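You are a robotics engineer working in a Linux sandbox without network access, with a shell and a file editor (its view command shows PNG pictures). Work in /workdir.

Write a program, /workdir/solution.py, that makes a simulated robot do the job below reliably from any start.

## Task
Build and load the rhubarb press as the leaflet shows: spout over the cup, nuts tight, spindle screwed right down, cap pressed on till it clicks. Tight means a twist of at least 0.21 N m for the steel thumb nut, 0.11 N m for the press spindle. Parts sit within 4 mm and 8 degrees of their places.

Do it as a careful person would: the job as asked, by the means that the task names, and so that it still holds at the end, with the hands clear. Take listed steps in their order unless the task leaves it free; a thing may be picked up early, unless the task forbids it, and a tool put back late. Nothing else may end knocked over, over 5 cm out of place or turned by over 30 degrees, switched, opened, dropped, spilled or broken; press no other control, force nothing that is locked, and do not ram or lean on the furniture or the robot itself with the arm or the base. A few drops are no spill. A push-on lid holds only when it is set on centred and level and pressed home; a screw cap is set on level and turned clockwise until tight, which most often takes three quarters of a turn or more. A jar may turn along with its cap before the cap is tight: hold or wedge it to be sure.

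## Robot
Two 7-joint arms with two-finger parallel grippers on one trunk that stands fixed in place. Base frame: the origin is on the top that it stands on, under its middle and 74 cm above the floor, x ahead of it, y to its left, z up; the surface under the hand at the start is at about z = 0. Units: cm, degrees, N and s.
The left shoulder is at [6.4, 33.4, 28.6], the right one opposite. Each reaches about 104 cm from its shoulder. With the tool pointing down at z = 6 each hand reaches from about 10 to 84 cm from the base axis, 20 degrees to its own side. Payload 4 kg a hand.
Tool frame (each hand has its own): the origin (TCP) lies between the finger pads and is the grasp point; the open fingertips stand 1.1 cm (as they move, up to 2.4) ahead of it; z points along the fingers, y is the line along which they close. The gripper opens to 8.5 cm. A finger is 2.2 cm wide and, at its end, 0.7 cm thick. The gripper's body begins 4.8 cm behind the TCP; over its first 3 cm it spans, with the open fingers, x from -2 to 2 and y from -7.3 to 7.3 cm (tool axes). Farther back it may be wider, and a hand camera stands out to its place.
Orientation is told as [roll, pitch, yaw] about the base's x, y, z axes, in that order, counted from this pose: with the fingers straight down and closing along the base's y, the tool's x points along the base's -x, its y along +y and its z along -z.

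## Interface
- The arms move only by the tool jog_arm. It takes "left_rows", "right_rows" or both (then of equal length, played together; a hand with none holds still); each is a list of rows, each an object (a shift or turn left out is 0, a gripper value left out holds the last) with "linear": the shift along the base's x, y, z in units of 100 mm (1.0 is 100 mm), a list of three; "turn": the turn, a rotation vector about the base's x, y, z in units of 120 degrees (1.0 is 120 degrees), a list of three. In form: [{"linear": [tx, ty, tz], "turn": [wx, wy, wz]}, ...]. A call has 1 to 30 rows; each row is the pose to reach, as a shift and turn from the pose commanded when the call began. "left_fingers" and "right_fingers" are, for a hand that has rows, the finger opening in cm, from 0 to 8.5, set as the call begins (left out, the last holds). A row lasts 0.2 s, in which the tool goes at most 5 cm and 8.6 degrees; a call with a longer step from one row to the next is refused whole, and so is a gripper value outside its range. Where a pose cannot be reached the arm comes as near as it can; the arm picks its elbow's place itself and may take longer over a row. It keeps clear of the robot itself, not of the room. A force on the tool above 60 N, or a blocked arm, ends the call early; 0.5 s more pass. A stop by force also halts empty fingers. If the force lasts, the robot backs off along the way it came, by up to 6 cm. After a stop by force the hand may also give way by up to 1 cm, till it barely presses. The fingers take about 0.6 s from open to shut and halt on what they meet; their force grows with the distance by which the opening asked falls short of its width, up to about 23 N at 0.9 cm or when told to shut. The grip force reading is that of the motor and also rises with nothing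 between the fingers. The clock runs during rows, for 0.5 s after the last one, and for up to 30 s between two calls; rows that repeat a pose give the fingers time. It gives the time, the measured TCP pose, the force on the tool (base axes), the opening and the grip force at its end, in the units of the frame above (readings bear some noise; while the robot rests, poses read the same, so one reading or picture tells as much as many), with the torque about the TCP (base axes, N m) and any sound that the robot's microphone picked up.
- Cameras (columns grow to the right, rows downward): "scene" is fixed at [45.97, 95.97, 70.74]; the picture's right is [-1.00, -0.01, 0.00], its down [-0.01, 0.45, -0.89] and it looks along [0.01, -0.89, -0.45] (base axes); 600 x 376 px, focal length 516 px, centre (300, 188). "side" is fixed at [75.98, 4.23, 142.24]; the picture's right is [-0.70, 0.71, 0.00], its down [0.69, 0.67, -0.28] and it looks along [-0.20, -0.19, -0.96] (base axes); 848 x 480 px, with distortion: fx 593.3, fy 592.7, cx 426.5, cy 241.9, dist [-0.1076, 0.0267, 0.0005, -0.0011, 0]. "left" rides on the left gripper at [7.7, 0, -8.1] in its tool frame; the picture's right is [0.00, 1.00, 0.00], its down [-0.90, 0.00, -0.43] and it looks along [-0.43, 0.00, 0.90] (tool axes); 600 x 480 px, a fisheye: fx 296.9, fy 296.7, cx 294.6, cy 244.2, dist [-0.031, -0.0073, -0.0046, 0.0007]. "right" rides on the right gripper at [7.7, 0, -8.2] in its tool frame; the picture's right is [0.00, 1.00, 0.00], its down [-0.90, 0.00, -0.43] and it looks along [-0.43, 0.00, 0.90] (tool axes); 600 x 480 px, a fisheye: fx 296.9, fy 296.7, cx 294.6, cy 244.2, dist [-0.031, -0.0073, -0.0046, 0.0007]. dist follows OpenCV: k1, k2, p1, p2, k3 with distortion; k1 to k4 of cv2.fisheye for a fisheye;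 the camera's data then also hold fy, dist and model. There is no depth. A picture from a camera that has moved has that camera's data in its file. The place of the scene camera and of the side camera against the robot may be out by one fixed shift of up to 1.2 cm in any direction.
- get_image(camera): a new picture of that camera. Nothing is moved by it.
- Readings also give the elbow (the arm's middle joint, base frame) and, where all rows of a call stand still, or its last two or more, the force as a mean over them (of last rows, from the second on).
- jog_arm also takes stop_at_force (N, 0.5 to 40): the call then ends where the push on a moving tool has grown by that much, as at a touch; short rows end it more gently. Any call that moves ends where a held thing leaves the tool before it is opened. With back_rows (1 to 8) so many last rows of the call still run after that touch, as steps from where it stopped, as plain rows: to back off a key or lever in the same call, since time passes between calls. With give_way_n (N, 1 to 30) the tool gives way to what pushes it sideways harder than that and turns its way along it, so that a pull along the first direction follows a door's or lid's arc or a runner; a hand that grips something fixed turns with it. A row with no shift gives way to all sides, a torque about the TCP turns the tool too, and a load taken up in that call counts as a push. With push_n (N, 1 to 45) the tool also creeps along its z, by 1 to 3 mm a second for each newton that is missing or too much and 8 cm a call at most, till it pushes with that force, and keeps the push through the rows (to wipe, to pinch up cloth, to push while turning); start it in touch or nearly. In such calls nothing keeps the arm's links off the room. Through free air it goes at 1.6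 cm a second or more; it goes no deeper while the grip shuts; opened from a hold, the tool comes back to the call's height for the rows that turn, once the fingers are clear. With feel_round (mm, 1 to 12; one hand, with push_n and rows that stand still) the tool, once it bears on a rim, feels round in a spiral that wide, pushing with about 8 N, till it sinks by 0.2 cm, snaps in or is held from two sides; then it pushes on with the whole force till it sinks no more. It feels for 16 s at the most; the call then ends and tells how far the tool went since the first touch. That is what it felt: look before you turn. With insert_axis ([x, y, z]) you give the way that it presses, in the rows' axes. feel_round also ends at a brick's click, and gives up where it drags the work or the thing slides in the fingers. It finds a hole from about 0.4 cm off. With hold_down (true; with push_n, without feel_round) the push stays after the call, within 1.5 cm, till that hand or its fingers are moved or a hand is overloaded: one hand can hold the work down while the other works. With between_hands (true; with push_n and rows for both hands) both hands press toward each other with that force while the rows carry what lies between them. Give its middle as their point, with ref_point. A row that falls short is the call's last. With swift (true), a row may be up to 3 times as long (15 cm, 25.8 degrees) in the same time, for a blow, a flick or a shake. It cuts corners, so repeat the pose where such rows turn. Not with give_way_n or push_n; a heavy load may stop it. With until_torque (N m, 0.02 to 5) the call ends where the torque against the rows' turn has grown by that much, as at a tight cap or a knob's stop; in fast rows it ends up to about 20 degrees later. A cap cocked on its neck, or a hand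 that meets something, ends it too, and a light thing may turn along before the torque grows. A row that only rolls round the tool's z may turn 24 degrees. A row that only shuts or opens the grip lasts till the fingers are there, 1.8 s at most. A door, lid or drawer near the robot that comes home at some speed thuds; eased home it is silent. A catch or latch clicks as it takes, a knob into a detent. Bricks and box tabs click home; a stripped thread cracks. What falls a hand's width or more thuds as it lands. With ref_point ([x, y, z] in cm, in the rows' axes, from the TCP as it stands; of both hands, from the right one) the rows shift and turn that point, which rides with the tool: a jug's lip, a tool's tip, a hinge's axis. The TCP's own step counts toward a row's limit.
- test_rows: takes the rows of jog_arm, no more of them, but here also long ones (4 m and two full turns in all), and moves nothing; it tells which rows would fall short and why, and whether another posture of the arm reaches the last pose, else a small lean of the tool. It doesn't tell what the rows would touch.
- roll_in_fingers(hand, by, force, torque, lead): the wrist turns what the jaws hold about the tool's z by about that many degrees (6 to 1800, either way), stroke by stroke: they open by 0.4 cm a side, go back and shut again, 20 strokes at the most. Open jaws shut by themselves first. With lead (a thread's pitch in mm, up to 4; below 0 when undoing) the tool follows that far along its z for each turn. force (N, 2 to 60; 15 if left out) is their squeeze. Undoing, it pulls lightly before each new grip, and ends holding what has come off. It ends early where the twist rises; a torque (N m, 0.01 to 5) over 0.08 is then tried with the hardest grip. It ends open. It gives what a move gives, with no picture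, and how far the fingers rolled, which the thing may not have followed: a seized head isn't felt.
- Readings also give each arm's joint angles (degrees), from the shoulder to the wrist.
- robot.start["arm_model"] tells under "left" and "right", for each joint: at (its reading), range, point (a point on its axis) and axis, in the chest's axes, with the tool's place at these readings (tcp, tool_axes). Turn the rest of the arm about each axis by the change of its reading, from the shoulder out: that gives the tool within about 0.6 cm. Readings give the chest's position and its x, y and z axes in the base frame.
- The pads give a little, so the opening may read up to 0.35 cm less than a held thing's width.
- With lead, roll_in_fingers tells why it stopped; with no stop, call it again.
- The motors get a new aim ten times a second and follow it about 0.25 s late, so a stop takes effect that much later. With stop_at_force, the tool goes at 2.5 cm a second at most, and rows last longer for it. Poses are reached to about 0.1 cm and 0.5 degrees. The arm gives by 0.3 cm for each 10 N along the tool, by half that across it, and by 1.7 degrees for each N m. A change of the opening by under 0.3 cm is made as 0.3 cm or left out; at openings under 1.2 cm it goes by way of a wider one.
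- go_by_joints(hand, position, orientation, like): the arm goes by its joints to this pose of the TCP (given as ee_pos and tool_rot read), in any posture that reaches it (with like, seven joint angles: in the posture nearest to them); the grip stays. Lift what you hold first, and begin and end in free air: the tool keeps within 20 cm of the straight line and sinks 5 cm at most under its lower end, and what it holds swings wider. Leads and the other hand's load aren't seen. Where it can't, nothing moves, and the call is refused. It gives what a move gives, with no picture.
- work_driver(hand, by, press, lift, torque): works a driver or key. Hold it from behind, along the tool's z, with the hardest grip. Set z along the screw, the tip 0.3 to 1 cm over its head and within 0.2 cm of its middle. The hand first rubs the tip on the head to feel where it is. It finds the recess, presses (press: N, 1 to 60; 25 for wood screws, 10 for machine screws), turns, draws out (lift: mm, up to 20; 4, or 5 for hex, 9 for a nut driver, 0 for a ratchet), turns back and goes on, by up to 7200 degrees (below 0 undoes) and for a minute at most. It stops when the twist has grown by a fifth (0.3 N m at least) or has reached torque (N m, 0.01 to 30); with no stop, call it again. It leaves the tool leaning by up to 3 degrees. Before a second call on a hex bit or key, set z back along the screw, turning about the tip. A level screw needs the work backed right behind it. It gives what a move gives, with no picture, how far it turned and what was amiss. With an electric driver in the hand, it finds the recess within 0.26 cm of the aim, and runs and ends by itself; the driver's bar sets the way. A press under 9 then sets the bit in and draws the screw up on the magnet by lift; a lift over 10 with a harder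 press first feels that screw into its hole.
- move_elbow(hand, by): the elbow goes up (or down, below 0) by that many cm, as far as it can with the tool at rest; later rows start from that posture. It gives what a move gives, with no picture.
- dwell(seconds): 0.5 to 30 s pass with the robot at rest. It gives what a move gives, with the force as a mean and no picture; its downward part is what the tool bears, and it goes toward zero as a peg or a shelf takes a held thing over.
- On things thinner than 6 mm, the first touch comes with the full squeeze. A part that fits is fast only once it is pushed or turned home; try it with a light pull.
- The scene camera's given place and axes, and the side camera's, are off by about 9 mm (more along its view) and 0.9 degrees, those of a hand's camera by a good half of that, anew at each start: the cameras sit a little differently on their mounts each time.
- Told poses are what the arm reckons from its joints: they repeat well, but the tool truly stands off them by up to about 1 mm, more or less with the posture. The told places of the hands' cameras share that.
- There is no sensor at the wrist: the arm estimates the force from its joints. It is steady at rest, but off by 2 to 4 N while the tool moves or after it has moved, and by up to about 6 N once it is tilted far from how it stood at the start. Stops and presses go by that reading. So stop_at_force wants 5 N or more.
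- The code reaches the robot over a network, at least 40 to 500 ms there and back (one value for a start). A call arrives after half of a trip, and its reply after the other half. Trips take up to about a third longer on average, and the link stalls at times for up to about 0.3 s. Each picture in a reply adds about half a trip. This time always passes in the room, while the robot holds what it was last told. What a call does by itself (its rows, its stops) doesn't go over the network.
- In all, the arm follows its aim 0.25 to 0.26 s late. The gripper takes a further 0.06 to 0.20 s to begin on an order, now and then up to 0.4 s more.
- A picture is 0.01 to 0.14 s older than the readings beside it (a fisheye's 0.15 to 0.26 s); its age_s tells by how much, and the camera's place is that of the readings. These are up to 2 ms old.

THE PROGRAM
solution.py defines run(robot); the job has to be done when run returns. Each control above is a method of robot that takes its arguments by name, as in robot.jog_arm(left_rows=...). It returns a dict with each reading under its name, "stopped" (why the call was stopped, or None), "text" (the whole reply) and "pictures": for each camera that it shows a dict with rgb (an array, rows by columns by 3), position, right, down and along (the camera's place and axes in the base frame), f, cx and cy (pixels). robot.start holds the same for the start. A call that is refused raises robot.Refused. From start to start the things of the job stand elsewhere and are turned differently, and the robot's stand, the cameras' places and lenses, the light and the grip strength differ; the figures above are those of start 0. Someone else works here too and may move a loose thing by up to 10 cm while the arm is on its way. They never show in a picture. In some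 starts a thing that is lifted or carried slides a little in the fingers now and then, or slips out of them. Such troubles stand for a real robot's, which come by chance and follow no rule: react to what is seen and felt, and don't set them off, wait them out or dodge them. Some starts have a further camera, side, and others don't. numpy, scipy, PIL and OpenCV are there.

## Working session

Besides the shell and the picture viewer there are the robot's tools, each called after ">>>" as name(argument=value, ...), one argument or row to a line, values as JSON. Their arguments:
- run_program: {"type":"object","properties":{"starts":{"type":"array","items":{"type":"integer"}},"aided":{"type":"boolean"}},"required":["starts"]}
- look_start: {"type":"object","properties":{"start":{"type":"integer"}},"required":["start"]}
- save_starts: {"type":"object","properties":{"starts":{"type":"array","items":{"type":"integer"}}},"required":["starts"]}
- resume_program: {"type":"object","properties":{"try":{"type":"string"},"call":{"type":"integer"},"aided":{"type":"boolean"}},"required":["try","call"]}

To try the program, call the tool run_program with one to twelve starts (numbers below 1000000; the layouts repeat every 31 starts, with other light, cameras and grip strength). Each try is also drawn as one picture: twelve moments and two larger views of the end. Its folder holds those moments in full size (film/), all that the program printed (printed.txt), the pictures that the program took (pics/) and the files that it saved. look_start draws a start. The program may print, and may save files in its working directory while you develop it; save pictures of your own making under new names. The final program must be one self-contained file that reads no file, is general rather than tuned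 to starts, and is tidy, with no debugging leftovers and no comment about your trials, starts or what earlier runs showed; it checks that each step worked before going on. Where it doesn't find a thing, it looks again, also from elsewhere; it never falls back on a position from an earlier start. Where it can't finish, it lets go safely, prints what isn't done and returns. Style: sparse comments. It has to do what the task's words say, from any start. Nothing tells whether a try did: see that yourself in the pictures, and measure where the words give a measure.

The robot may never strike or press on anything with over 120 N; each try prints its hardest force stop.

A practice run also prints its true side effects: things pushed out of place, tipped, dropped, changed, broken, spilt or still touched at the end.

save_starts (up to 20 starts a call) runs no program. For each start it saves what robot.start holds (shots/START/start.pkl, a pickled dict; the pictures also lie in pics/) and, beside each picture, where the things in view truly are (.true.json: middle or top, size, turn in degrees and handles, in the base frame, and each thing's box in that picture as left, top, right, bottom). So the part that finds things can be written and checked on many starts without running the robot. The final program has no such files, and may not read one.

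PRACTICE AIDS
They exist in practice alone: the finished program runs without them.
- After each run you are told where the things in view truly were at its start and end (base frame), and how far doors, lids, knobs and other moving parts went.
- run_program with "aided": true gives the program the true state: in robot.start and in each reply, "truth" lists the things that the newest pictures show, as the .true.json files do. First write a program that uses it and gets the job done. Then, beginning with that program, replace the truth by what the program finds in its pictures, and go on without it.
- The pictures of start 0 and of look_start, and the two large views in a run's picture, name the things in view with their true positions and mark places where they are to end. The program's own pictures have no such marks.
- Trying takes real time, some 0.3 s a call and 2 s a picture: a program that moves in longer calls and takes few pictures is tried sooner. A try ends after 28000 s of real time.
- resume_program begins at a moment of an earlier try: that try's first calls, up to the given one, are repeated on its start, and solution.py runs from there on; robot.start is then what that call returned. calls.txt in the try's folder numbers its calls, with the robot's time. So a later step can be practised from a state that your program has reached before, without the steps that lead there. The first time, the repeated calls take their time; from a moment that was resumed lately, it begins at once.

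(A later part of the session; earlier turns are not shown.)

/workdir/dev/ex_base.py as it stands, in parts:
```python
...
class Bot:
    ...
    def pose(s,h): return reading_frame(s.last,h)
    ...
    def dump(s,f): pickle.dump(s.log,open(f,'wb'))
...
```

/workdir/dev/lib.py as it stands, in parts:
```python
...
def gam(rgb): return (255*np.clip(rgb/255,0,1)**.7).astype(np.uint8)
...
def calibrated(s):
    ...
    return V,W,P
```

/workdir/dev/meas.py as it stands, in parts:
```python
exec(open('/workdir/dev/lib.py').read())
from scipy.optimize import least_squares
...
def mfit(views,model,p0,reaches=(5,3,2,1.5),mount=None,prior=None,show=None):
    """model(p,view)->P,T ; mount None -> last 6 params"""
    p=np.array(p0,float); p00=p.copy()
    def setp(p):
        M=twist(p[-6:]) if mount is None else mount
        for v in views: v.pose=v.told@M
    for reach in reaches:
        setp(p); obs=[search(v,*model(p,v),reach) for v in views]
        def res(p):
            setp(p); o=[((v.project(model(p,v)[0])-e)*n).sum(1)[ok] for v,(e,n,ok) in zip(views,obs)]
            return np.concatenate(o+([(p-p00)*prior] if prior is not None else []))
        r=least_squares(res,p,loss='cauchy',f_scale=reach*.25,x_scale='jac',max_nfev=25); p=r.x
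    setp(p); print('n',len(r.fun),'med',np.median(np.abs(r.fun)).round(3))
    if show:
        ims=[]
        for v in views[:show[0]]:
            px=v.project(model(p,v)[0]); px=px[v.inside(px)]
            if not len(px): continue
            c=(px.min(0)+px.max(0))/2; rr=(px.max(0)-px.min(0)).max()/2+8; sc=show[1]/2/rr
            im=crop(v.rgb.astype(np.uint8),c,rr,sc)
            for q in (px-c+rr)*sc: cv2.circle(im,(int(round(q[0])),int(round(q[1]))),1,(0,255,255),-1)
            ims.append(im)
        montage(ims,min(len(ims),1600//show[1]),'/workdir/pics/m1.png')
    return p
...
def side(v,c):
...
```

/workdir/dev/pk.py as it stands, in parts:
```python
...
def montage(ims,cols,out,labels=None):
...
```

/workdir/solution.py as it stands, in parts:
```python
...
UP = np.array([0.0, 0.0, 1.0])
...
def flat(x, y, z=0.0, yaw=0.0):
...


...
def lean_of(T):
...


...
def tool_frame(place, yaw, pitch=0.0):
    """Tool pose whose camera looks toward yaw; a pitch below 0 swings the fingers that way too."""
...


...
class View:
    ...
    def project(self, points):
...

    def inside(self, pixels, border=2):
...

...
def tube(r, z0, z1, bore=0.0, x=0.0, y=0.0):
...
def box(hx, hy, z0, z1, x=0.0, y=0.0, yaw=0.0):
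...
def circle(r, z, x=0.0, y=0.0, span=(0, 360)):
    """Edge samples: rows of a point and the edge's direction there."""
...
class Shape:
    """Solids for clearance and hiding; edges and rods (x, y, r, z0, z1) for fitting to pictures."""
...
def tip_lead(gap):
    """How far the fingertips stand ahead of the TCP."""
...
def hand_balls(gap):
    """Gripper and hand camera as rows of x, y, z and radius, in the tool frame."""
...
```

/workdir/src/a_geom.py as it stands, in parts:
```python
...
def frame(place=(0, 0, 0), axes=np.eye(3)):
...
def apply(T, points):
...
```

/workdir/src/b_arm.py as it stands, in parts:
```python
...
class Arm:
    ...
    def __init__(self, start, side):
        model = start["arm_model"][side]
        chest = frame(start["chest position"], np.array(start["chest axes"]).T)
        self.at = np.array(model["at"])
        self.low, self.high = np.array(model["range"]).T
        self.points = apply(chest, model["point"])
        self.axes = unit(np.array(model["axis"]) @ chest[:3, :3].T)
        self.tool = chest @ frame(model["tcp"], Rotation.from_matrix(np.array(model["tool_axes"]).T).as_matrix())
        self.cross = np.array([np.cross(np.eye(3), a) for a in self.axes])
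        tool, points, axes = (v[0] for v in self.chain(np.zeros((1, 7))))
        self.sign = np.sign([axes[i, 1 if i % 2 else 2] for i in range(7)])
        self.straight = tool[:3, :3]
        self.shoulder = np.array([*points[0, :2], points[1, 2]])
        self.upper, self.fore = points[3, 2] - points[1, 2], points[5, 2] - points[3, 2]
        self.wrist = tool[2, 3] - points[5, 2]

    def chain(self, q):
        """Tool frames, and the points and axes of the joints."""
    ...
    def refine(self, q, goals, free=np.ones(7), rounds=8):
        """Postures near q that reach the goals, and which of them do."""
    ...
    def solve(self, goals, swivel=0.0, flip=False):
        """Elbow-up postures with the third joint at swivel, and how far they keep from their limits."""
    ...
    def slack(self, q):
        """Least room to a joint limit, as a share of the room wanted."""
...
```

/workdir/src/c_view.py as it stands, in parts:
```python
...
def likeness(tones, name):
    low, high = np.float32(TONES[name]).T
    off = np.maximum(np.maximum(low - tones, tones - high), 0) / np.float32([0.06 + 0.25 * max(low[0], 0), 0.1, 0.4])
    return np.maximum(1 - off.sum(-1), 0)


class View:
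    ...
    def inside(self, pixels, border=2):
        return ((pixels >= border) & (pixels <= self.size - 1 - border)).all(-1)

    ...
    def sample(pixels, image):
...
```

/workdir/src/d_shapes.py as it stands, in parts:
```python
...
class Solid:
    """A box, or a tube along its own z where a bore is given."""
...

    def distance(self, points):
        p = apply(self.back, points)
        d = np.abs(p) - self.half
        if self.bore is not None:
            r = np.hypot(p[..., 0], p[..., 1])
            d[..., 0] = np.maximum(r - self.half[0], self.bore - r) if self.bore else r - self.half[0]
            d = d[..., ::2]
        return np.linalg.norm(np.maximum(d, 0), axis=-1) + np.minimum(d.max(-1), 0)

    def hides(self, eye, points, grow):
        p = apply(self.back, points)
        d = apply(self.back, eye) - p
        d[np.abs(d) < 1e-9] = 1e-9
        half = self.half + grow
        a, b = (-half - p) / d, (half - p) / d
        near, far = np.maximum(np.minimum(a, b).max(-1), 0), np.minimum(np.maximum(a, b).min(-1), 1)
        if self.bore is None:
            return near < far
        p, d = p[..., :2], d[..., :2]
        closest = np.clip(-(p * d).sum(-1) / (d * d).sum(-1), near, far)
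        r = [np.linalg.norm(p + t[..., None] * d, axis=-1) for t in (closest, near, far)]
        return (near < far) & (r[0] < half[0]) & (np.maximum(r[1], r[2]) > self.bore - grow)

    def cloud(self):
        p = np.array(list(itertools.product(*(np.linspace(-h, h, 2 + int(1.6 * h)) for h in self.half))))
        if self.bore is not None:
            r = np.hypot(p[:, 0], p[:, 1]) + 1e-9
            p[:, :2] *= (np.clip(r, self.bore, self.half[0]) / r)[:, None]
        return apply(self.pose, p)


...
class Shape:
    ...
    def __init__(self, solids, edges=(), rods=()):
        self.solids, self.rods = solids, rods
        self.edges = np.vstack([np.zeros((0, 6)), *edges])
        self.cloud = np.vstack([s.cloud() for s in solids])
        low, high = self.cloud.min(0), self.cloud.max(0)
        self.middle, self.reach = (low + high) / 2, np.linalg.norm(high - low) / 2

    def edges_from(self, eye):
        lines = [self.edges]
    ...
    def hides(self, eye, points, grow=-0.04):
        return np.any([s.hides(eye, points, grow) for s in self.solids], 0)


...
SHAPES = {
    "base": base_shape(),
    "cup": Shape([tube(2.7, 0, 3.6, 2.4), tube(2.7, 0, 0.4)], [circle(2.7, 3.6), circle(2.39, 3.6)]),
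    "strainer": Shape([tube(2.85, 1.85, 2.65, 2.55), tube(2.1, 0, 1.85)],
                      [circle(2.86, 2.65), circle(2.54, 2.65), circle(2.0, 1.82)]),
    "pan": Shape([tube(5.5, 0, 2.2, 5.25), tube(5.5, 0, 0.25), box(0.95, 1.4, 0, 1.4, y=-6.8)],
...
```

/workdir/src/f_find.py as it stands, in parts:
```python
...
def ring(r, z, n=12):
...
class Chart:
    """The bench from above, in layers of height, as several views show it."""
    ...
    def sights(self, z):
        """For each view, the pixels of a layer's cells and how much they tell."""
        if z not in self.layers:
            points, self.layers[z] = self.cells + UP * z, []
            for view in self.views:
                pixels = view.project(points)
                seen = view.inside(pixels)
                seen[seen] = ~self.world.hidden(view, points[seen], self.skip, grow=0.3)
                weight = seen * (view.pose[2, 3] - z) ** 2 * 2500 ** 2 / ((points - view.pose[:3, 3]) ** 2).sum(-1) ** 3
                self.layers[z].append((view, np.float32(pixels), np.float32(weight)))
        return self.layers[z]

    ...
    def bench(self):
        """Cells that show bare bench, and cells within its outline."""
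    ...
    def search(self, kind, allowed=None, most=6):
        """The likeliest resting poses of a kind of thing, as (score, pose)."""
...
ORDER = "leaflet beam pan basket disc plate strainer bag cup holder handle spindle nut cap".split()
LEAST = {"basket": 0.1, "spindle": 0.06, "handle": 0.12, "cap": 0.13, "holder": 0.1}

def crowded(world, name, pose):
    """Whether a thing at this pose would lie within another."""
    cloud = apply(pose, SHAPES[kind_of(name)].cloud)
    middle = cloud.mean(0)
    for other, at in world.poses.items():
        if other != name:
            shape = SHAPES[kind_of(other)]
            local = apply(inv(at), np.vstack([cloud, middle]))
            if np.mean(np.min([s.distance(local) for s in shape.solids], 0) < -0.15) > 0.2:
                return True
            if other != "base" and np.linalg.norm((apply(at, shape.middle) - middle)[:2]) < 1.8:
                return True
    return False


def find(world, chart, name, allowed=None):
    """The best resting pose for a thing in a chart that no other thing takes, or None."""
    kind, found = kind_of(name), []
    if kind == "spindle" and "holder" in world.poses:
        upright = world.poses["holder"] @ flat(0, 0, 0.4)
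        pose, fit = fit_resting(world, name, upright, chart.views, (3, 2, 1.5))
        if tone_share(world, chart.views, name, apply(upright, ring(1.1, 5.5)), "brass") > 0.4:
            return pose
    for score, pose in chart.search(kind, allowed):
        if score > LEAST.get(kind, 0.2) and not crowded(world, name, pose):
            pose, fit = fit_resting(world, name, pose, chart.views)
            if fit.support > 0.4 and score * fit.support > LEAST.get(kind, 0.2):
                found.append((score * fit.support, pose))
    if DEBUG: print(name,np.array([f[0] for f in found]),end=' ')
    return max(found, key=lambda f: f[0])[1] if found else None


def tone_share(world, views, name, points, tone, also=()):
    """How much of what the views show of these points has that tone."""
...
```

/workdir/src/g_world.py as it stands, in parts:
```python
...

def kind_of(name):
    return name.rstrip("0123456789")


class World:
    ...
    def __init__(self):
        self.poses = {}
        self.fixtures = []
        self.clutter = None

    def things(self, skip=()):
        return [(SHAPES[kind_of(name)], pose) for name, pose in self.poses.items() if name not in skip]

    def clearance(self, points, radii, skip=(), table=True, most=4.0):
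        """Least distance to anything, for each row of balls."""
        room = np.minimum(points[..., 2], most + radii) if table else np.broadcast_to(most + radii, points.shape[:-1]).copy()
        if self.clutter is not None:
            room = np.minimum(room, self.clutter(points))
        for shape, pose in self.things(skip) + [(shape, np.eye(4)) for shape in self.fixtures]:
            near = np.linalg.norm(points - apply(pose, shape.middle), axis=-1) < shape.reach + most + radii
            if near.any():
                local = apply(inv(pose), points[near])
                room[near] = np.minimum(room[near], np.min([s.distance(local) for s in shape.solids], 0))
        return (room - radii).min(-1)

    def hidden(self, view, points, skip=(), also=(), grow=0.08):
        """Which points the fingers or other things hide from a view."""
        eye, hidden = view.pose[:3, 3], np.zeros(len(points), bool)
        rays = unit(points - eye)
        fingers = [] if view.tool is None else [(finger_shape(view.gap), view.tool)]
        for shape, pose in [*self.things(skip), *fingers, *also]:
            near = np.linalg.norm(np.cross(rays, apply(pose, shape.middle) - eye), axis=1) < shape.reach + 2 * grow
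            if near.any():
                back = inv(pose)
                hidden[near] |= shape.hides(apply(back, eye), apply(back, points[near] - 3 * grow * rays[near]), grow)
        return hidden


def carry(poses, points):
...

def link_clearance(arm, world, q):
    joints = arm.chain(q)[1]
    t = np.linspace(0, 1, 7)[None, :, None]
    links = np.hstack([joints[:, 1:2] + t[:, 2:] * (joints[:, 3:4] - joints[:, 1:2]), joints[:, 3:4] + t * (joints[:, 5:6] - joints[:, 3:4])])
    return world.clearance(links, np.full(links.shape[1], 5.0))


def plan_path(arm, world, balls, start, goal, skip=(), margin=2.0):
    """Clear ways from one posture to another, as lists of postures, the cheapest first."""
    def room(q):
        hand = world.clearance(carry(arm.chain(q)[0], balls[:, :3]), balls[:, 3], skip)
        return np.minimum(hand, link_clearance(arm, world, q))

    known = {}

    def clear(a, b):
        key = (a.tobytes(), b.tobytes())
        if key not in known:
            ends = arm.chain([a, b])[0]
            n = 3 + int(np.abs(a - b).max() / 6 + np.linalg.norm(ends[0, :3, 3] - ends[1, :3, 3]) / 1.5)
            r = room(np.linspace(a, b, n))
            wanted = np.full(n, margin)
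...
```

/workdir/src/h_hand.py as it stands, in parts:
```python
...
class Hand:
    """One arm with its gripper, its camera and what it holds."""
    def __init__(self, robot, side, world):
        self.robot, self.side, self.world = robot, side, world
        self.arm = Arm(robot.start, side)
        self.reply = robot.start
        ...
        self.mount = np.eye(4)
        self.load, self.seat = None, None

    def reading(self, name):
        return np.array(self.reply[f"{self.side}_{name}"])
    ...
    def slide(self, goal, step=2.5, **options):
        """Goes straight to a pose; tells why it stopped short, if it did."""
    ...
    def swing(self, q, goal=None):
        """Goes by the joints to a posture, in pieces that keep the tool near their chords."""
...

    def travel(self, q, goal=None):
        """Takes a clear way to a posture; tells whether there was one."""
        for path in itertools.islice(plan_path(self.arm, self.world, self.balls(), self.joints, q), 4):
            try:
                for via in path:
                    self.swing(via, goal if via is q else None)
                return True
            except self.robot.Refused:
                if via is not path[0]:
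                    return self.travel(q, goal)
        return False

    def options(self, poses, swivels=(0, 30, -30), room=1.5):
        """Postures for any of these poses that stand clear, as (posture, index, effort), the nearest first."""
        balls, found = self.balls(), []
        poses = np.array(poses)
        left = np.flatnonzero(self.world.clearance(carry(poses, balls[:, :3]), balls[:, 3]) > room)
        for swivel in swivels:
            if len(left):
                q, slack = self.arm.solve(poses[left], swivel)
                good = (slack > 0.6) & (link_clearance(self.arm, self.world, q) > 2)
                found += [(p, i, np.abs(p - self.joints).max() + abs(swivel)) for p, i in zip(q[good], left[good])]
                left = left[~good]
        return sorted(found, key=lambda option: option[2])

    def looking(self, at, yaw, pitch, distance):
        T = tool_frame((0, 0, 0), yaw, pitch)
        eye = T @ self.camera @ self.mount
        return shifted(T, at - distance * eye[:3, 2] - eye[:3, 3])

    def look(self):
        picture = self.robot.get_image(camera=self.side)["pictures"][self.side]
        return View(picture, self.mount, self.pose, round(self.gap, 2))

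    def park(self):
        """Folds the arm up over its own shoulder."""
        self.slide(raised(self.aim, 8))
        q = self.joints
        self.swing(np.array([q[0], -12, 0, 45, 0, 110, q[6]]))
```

```bash
cd /workdir; python3 - <<'E'
p='/workdir/src/d_shapes.py'; s=open(p).read()
i=s.index("    def distance(self, points):"); j=s.index("    def cloud(self):")
s=s[:i]+'''    def distance(self, points):
        x, y, z = self.back[:3, :3] @ points.T + self.back[:3, 3:]
        if self.bore is None:
            d = [np.abs(x) - self.half[0], np.abs(y) - self.half[1], np.abs(z) - self.half[2]]
        else:
            r = np.hypot(x, y)
            d = [np.maximum(r - self.half[0], self.bore - r) if self.bore else r - self.half[0], np.abs(z) - self.half[2]]
        return np.sqrt((np.maximum(d, 0) ** 2).sum(0)) + np.minimum(np.max(d, 0), 0)

    def hides(self, eye, points, grow):
        p = self.back[:3, :3] @ points.T + self.back[:3, 3:]
        d = apply(self.back, eye)[:, None] - p
        d[d == 0] = 1e-9
        half = self.half[:, None] + grow
        a, b = (-half - p) / d, (half - p) / d
        near, far = np.maximum(np.minimum(a, b).max(0), 0), np.minimum(np.maximum(a, b).min(0), 1)
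        crossed = near < far
        if self.bore is not None and crossed.any():
            p, d, near, far = p[:2, crossed], d[:2, crossed], near[crossed], far[crossed]
            closest = np.clip(-(p * d).sum(0) / (d * d).sum(0), near, far)
            r = [np.hypot(*(p + t * d)) for t in (closest, near, far)]
            crossed[crossed] = (r[0] < half[0]) & (np.maximum(r[1], r[2]) > self.bore - grow)
        return crossed

'''+s[j:]
s=s.replace('''        self.middle, self.reach = (low + high) / 2, np.linalg.norm(high - low) / 2
''','''        self.middle, self.reach = (low + high) / 2, np.linalg.norm(high - low) / 2
        self.bounds = Solid(frame(self.middle), (high - low) / 2)
''')
s=s.replace('''        return np.any([s.hides(eye, points, grow) for s in self.solids], 0)
''','''        hidden = self.bounds.hides(eye, points, grow + 0.1)
        if hidden.any():
            near = points[hidden]
            hidden[hidden] = np.any([s.hides(eye, near, grow) for s in self.solids], 0)
        return hidden

    def distance(self, points):
        return np.min([s.distance(points) for s in self.solids], 0)
''')
open(p,'w').write(s)
p='/workdir/src/g_world.py'; s=open(p).read()
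s=s.replace("near = np.linalg.norm(np.cross(rays, apply(pose, shape.middle) - eye), axis=1) < shape.reach + 2 * grow","toward = apply(pose, shape.middle) - eye\n            near = toward @ toward - (rays @ toward) ** 2 < (shape.reach + 2 * grow) ** 2")
s=s.replace("np.min([s.distance(local) for s in shape.solids], 0)","shape.distance(local)")
open(p,'w').write(s)
p='/workdir/src/f_find.py'; s=open(p).read()
i=s.index("def crowded"); j=s.index("def find(")
s=s[:i]+'''def footprint(name, pose):
    return cv2.convexHull(np.float32(apply(pose, SHAPES[kind_of(name)].cloud)[:, :2]))


def crowded(world, name, pose):
    """Whether the middle of a thing at this pose lies on another's ground."""
    middle = tuple(apply(pose, SHAPES[kind_of(name)].middle)[:2])
    return any(cv2.pointPolygonTest(footprint(other, at), middle, True) > -0.3 for other, at in world.poses.items() if other != name)


'''+s[j:]
s=s.replace('''        """For each view, the pixels''','''        """For each view, the pixels''')
s=s.replace("weight = seen * (view.pose[2, 3] - z) ** 2 * 2500 ** 2 / ((points - view.pose[:3, 3]) ** 2).sum(-1) ** 3","weight = seen * (view.pose[2, 3] - z) ** 2 * 2500 ** 2 / ((points - view.pose[:3, 3]) ** 2 @ np.ones(3)) ** 3")
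open(p,'w').write(s)
p='/workdir/src/c_view.py'; s=open(p).read()
s=s.replace("return np.maximum(1 - off.sum(-1), 0)","return np.maximum(1 - off @ np.ones(3, np.float32), 0)")
s=s.replace("return ((pixels >= border) & (pixels <= self.size - 1 - border)).all(-1)","within = (pixels >= border) & (pixels <= self.size - 1 - border)\n        return within[..., 0] & within[..., 1]")
open(p,'w').write(s)
E
cat > /tmp/t.py <<'E'
exec(open('/workdir/dev/lib.py').read())
DEBUG=0
ims=[]
for s in (4,9,24):
    V,W,P=calibrated(s); t=time.time()
    C=Chart(W,V,W.poses['base'][:2,3],58,.3); bare,top=C.bench()
    for k in ORDER:
        for n in ([k+'1',k+'2'] if k in('bag','nut') else [k]):
            T=find(W,C,n,top)
            if T is not None: W.poses[n]=T
    print(s,round(time.time()-t,1))
    im=sum(v.sample(px,v.rgb)*w[...,None] for v,px,w in C.sights(1.5))/(sum(w for v,px,w in C.sights(1.5))[...,None]+1e-6); im=gam(im); im[~top]//=2
    im=cv2.resize(im,None,fx=1.65,fy=1.65)
    def uv(p): return tuple(((p[:2]-C.cells[0,0,:2])/.3*1.65).astype(int))
    for n,T in W.poses.items(): cv2.polylines(im,[np.array([uv(p[0]) for p in footprint(n,T)])],True,(255,255,0))
    for sc,T in C.search('nut',top):
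        if not crowded(W,'nut3',T): cv2.putText(im,'%.2f'%sc,uv(T[:3,3]),0,.4,(0,255,255))
    ims.append(im)
montage(ims,3,'pics/m1.png')
E
python3 /tmp/t.py | cut -c1-420
```

```text
4 10.0
9 8.7
24 9.5
```

View /workdir/pics/m1.png

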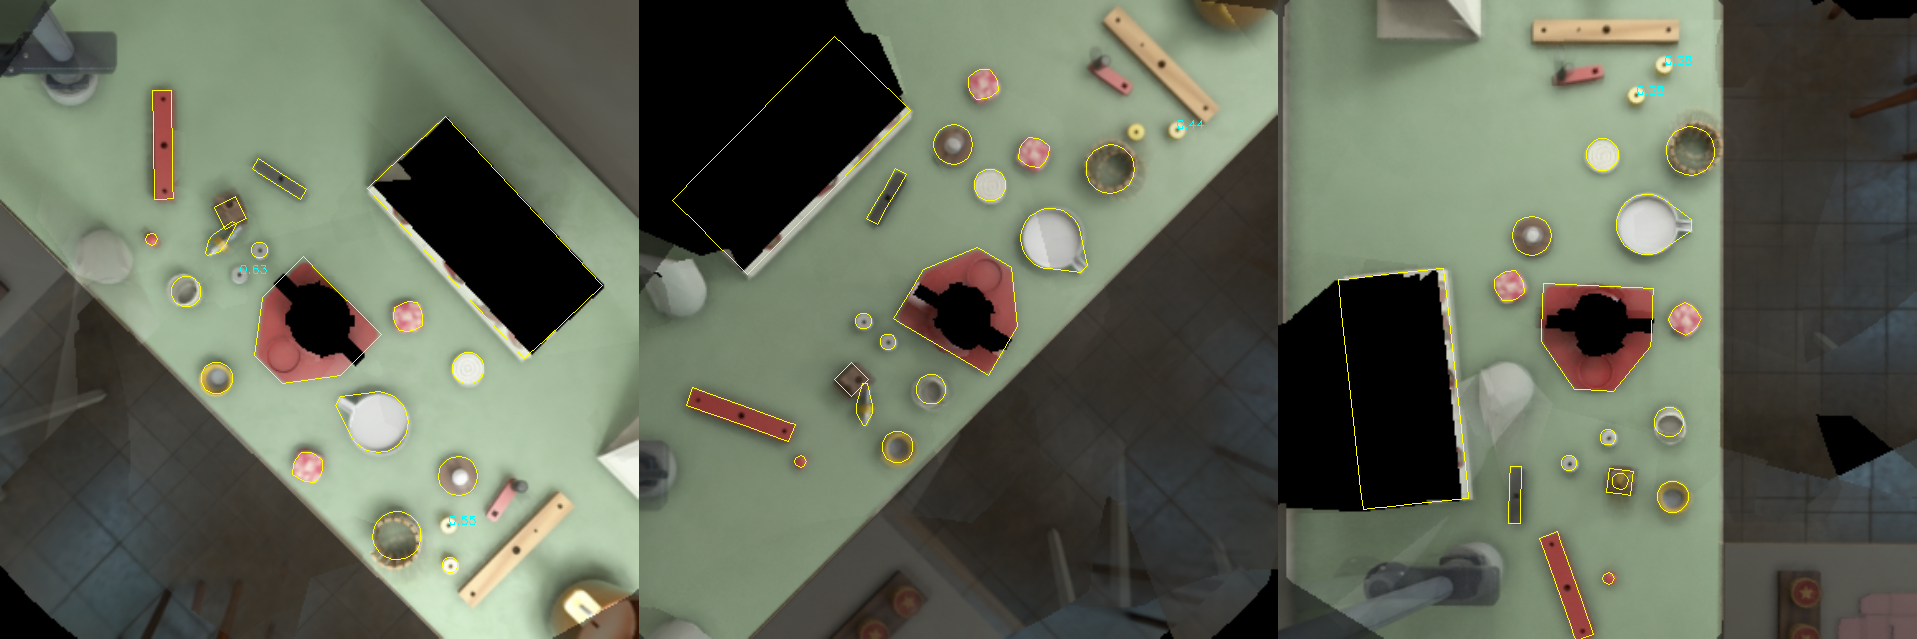

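```bash
cd /workdir; python3 - <<'E'
p='/workdir/src/b_arm.py'; s=open(p).read()
s=s.replace('''        self.at = np.array(model["at"])
        self.low, self.high = np.array(model["range"]).T
''','''        self.at = np.array(model["at"])
        self.low, self.high = np.array(model["range"]).T
        self.low[1] = -20  # the elbow keeps off the walls behind the shoulders
''')
open(p,'w').write(s)

p='/workdir/src/f_find.py'; s=open(p).read()
s=s.replace('''            if fit.support > 0.4 and score * fit.support > LEAST.get(kind, 0.2):
''','''            if fit.support > 0.4 and score * fit.support > LEAST.get(kind, 0.2) and not (kind == "nut" and is_brass(world, chart.views, name, pose)):
''').replace("    if DEBUG: print(name,np.array([f[0] for f in found]),end=' ')\n","")
s+='''

def is_brass(world, views, name, pose):
    """A glare can make a brass nut look white, but not from every side."""
    return any(tone_share(world, [v], name, apply(pose, ring(r, 1.6)), "brass") > 0.2 for v in views for r in (0.9, 1.45))
'''
open(p,'w').write(s)

p='/workdir/src/g_world.py'; s=open(p).read()
i=s.index("def link_clearance"); j=s.index("    known = {}")
s=s[:i]+'''def link_clearance(arm, world, q, balls):
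    """Room between the arm's links and the things or its own hand."""
    tools, joints, _ = arm.chain(q)
    t = np.linspace(0, 1, 7)[None, :, None]
    upper, fore = (joints[:, i:i + 1] + t * (joints[:, i + 2:i + 3] - joints[:, i:i + 1]) for i in (1, 3))
    links = np.hstack([upper[:, 3:], fore])
    bulky = balls[balls[:, 3] > 0.8]
    own = np.linalg.norm(carry(tools, bulky[:, :3])[:, :, None] - upper[:, None, :5], axis=-1) - bulky[:, 3:] - 5.0
    return np.minimum(world.clearance(links, np.full(links.shape[1], 5.0)), own.min((1, 2)))


def plan_path(arm, world, balls, start, goal, margin=2.0):
    """Clear ways from one posture to another, as lists of postures, the cheapest first."""
    def room(q):
        return np.minimum(world.clearance(carry(arm.chain(q)[0], balls[:, :3]), balls[:, 3]), link_clearance(arm, world, q, balls))

'''+s[j:]
s=s.replace('''        self.poses = {}
        self.fixtures = []
        self.clutter = None
''','''        self.poses = {}
        self.fixtures = [Shape([tube(4.8, 0, 6), box(8.5, 3.8, 4, 14, x=-2.5), box(5, 2.3, 12, 100, x=-3)])]
        self.clutter = lambda points: points[..., 2] - TALLEST
        self.free = np.zeros((0, 4))
''')
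s=s.replace('''        if self.clutter is not None:
            room = np.minimum(room, self.clutter(points))
''','''        room = np.minimum(room, self.clutter(points))
''')
s=s.replace("room = np.minimum(points[..., 2], most + radii) if table else np.broadcast_to(most + radii, points.shape[:-1]).copy()","room = np.minimum(points[..., 2] + sunk, most + radii)").replace("skip=(), table=True, most=4.0","skip=(), sunk=0.0, most=4.0")
s=s.replace('''def kind_of(name):''','''TALLEST = 27.0


def kind_of(name):''')
s=s.replace("for shape, pose in [*self.things(skip), *fingers, *also]:","for shape, pose in [*self.things(skip), *fingers, *also]:")
s=s.rstrip()+'''


def map_clutter(world, views):
    """Bounds the height of whatever else stands about, and notes where the bench is bare."""
    chart = Chart(world, views, world.poses["base"][:2, 3], 72, 0.75)
    top = chart.bench()[1]

    def sees_bench(points):
        seen, bare = np.zeros((2, len(points)), bool)
        for view in views:
            pixels = view.project(points)
            shown = view.inside(pixels) & ~world.hidden(view, points, grow=0.5)
            seen |= shown
            bare |= shown & (likeness(view.sample(pixels, view.tones), "bench") > 0.5)
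        return seen, bare

    seen, bare = np.zeros((2, *top.shape), bool)
    seen[top], bare[top] = sees_bench(chart.cells[top])
    known = np.zeros(top.shape, np.uint8)
    for name, pose in world.poses.items():
        cv2.fillConvexPoly(known, np.int32(np.round((footprint(name, pose) - chart.cells[0, 0, :2]) / chart.step)), 1)
    known = ndimage.binary_dilation(known, iterations=2)
    for shape in world.fixtures:
        known |= shape.distance(chart.cells.reshape(-1, 3) + 5 * UP).reshape(top.shape) < 4
    other = ndimage.binary_opening(ndimage.binary_erosion(top, iterations=2) & seen & ~bare & ~known, np.ones((2, 2)))
    heights = np.interp(ndimage.distance_transform_edt(~top) * chart.step, [8, 9, 30, 31], [0, 6, 6, TALLEST])
    for z in np.arange(0.5, TALLEST, 1.5):
        heights[other] = z + 1.5
        if other.any():
            other[other] = ~sees_bench(chart.cells[other] + UP * (z + 1.5))[1]
    levels = np.arange(0, 36, chart.step)
    gaps = np.float32(ndimage.distance_transform_edt(heights[..., None] <= levels) * chart.step - 0.6)

    def clutter(points):
        index = (points - chart.cells[0, 0]) / chart.step
        return ndimage.map_coordinates(gaps, [index[..., 1], index[..., 0], index[..., 2]], order=1, mode="nearest")

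    world.clutter = clutter
    room = ndimage.distance_transform_edt(top & (heights == 0) & (bare | known)) * chart.step
    world.free = np.dstack([chart.cells, room])[::4, ::4].reshape(-1, 4)
    return heights
'''
open(p,'w').write(s)

p='/workdir/src/h_hand.py'; s=open(p).read()
i=s.index("    def travel(self"); j=s.index("    def looking(self")
s=s[:i]+'''    def travel(self, q, goal=None):
        """Takes a clear way to a posture; tells whether there was one."""
        for refusals in range(3):
            path = next(itertools.islice(plan_path(self.arm, self.world, self.balls(), self.joints, q), refusals * 3, None), None)
            if path is None:
                break
            try:
                for via in path:
                    self.swing(via, goal if via is q else None)
                return True
            except self.robot.Refused as refusal:
                note("refused", refusal, self.joints, via)
        return False

    def shift(self, goal):
        """A short move that ends more exactly than a jog does."""
        try:
            self.swing(self.arm.refine([self.joints], goal[None])[0][0], goal)
        except self.robot.Refused:
            self.slide(goal)

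    def postures(self, poses, balls):
        """A posture for each pose, and what it costs; the cost is infinite where there is none."""
        q, cost = np.zeros((len(poses), 7)), np.full(len(poses), np.inf)
        for swivel in (0, 30, -30):
            left = np.flatnonzero(np.isinf(cost))
            if len(left):
                q[left], slack = self.arm.solve(poses[left], swivel)
                good = (slack > 0.6) & (link_clearance(self.arm, self.world, q[left], balls) > 1.5)
                cost[left[good]] = abs(swivel) / 2 + 20 * np.maximum(1.2 - slack[good], 0)
        return q, cost

    def visit(self, poses, costs=0.0):
        """Goes to the handiest of these poses that it can; gives its index, or None."""
        poses, balls = np.array(poses), self.balls()
        q, cost = self.postures(poses, balls)
        cost += costs + 0.2 * np.abs(q - self.joints).max(1)
        cost[self.world.clearance(carry(poses, balls[:, :3]), balls[:, 3]) < 1.5] = np.inf
        for i in np.argsort(cost)[:5]:
            if np.isfinite(cost[i]) and self.travel(q[i], poses[i]):
                return i
        return None

'''+s[j:]
s=s.replace('''        self.swing(np.array([q[0], -12, 0, 45, 0, 110, q[6]]))
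''','''        self.swing(np.array([q[0], -8, 0, 40, 0, 110, q[6]]))
        joints = [*self.arm.chain(self.joints)[1][0, 1::2], self.pose[:3, 3]]
        points = np.vstack([np.linspace(a, b, 5) for a, b in zip(joints, joints[1:])])
        self.world.fixtures.append(Shape([Solid(frame(p), (6, 6, 6), 0.0) for p in points]))
''')
s=s.replace('''        self.load, self.seat = None, None
''','''        self.load, self.seat = None, None
        world.fixtures.append(Shape([tube(5.0, 0, 33, 0.0, *self.arm.shoulder[:2])]))
''')
open(p,'w').write(s)
E
cat > src/i_plan.py <<'E'
# ---------------------------------------------------------------- choosing grips

ROUND = range(0, 360, 15)
PITCHES = (0, 15, -15, 30, -30, 45, -45, 60)
HOVER = 7.0

# For each thing: turns that leave it the same; the grip's radius from its axis, its height and
# the least height of the fingertips; its width there, and the opening to come in with.
HOLDS = {
    "cup": (ROUND, 0, 2.3, 1.0, 5.4, 7.2),
    "strainer": (ROUND, 0, 2.25, 1.2, 5.7, 7.4),
    "pan": ([0], 5.35, 1.4, 0.5, 0.3, 2.4),
    "basket": (np.arange(16) * 22.5, 4.02, 4.9, 3.7, 0.65, 2.6),
    "bag": (range(0, 360, 90), 0, 1.0, 0.3, 5.4, 7.4),
    "disc": (ROUND, 0, 0.55, 0.17, 5.8, 7.4),
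    "plate": (ROUND, 0, 2.0, 1.25, 2.8, 4.4),
    "beam": ([0, 180], 0, 1.0, 0.25, 3.4, 5.0),
    "nut": (ROUND, 0, 0.9, 0.25, 2.9, 4.5),
    "spindle": (ROUND, 0, 4.8, 4.3, 3.0, 4.5),
    "handle": ([0, 180], 0, 0.7, 0.17, 2.2, 3.8),
    "cap": (ROUND, 0, 0.9, 0.25, 2.2, 3.8),
}


def grips_for(kind, lying=False):
    """Tool poses in a thing's frame, and their pitches."""
    _, radius, height, lowest, width, _ = HOLDS[kind]
    if lying:
        grips = [(tool_frame((0, 0, height), yaw, pitch) @ flat(0, 0, 0.8 - tip_lead(width)), pitch)
                 for yaw, sign in ((0, 1), (180, -1)) for pitch in sign * np.arange(24, 100, 6)]
    else:
        grips = []
        for pitch in PITCHES:
            sine, cosine = abs(math.sin(math.radians(pitch))), math.cos(math.radians(pitch))
            depth = min((height - lowest - 0.8 * sine) / cosine, 1.6)
            if depth > 0.1:
                for around in range(-135, 136, 15) if kind == "pan" else [90] if kind == "basket" else [0]:
                    for yaw in (0, 180) if radius else [0]:
                        tool = flat(0, 0, 0, around) @ tool_frame((0, radius, height), yaw, pitch) @ flat(0, 0, depth - tip_lead(width))
                        grips.append((tool, pitch))
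    return np.array([tool for tool, _ in grips]), np.abs([pitch for _, pitch in grips])


def rate_grips(hand, name, poses, grips, rise, gap):
    """For each pose of a thing and each grip: the posture with the hand raised over it, and a cost."""
    world, kind = hand.world, kind_of(name)
    tools = (poses[:, None] @ grips[None]).reshape(-1, 4, 4)
    balls = np.vstack([hand_balls(gap), hand_balls(HOLDS[kind][4])])
    body = balls[balls[:, 3] > 0.5]
    own = np.array([(SHAPES[kind].distance(apply(grip, body[:, :3])) - body[:, 3]).min() for grip in grips])
    points = carry(tools, balls[:, :3])
    room = np.where(((points[..., 2] - balls[:, 3]).min(1) > 0.05) & np.tile(own > 0.2, len(poses)), 2.0, -1.0)
    for dz in np.linspace(0, rise, 5):
        left = room > 0.1
        room[left] = np.minimum(room[left], world.clearance(points[left] + UP * dz, balls[:, 3], [name], sunk=9, most=2))
    q, cost = np.zeros((len(tools), 7)), np.full(len(tools), np.inf)
    left = np.flatnonzero(room > 0.1)
    if len(left):
        low, price = hand.postures(tools[left], balls)
        lifted = tools[left]
        lifted[:, 2, 3] += rise
        q[left], reached = hand.arm.refine(low, lifted)
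        cost[left] = np.where(reached & (hand.arm.slack(q[left]) > 0.4), price + 60 * np.maximum(1 - room[left], 0) ** 2, np.inf)
    return q.reshape(len(poses), len(grips), 7), cost.reshape(len(poses), len(grips))


def turned(pose, turns):
    return np.array([pose @ flat(0, 0, 0, turn) for turn in turns])
E
cat > dev/build.sh <<'E'
#!/bin/bash
cd /workdir; cat src/[a-x]_*.py dev/z_dev.py $1 > solution.py; python3 -m py_compile solution.py
E
chmod +x dev/build.sh; cat >> dev/lib.py <<'E'
def note(*a): print(*a)
class FakeRobot:
    def __init__(s,k): s.start=pickle.load(open(f'/workdir/shots/{k%31}/start.pkl','rb'))
E
cat > /tmp/t.py <<'E'
exec(open('/workdir/dev/lib.py').read())
ims=[]
for s in (0,3,4,9,24,29):
    V,W,P=calibrated(s); R=FakeRobot(s); H={k:Hand(R,k,W) for k in('left','right')}
    C=Chart(W,V,W.poses['base'][:2,3],58,.3); bare,top=C.bench()
    for k in ORDER:
        for n in ([k+'1',k+'2'] if k in('bag','nut') else [k]):
            T=find(W,C,n,top)
            if T is not None: W.poses[n]=T
    t=time.time(); h=map_clutter(W,V); print(s,len(W.poses),round(time.time()-t,1))
    im=cv2.applyColorMap(np.uint8(np.sqrt(h/27)*255),cv2.COLORMAP_VIRIDIS)[...,::-1]; im=cv2.resize(im,None,fx=3,fy=3,interpolation=0)
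    def uv(p): return tuple(((p[:2]-W.poses['base'][:2,3]+72)/.75*3).astype(int))
    for n,T in W.poses.items(): cv2.polylines(im,[np.array([uv(p[0]) for p in footprint(n,T)])],True,(255,255,255))
    for f in W.free[W.free[:,3]>6]: cv2.circle(im,uv(f),1,(255,0,0))
    ims.append(im); pickle.dump(W.poses,open(f'/tmp/poses{s}.pkl','wb'))
    hand=H['left' if s==4 else 'right']; o=[]; t=time.time()
    for n,T in W.poses.items():
        k=kind_of(n)
        if k not in HOLDS: continue
        ly=lean_of(T)>45; g,p=grips_for(k,ly); q,c=rate_grips(hand,n,turned(T,[0] if ly else HOLDS[k][0]),g,HOVER,HOLDS[k][5])
        o.append('%s:%s'%(n,int(p[np.isfinite(c).any(0)].min()) if np.isfinite(c).any() else 'NONE'))
    print(' '.join(o),round(time.time()-t,1))
montage(ims,3,'pics/m1.png')
E
python3 /tmp/t.py | cut -c1-420
```

```text
0 17 0.5
beam:0 pan:0 basket:15 disc:0 plate:0 strainer:0 bag1:0 bag2:0 cup:0 handle:30 spindle:NONE nut1:0 nut2:0 cap:0 1.1
3 17 0.6
beam:0 pan:15 basket:NONE disc:0 plate:0 strainer:0 bag1:0 bag2:15 cup:0 handle:0 spindle:0 nut1:0 nut2:0 cap:0 1.2
4 17 0.5
beam:15 pan:0 basket:0 disc:0 plate:15 strainer:0 bag1:0 bag2:0 cup:15 handle:0 spindle:NONE nut1:0 nut2:0 cap:30 1.0
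9 17 0.5
beam:0 pan:0 basket:30 disc:0 plate:0 strainer:0 bag1:0 bag2:0 cup:0 handle:0 spindle:NONE nut1:0 nut2:0 cap:0 0.9
24 17 0.5
beam:0 pan:0 basket:0 disc:0 plate:0 strainer:0 bag1:0 bag2:15 cup:0 handle:NONE spindle:0 nut1:15 nut2:15 cap:0 1.1
29 17 0.5
beam:15 pan:0 basket:30 disc:0 plate:0 strainer:0 bag1:0 bag2:0 cup:0 handle:0 spindle:NONE nut1:0 nut2:0 cap:0 1.0
```

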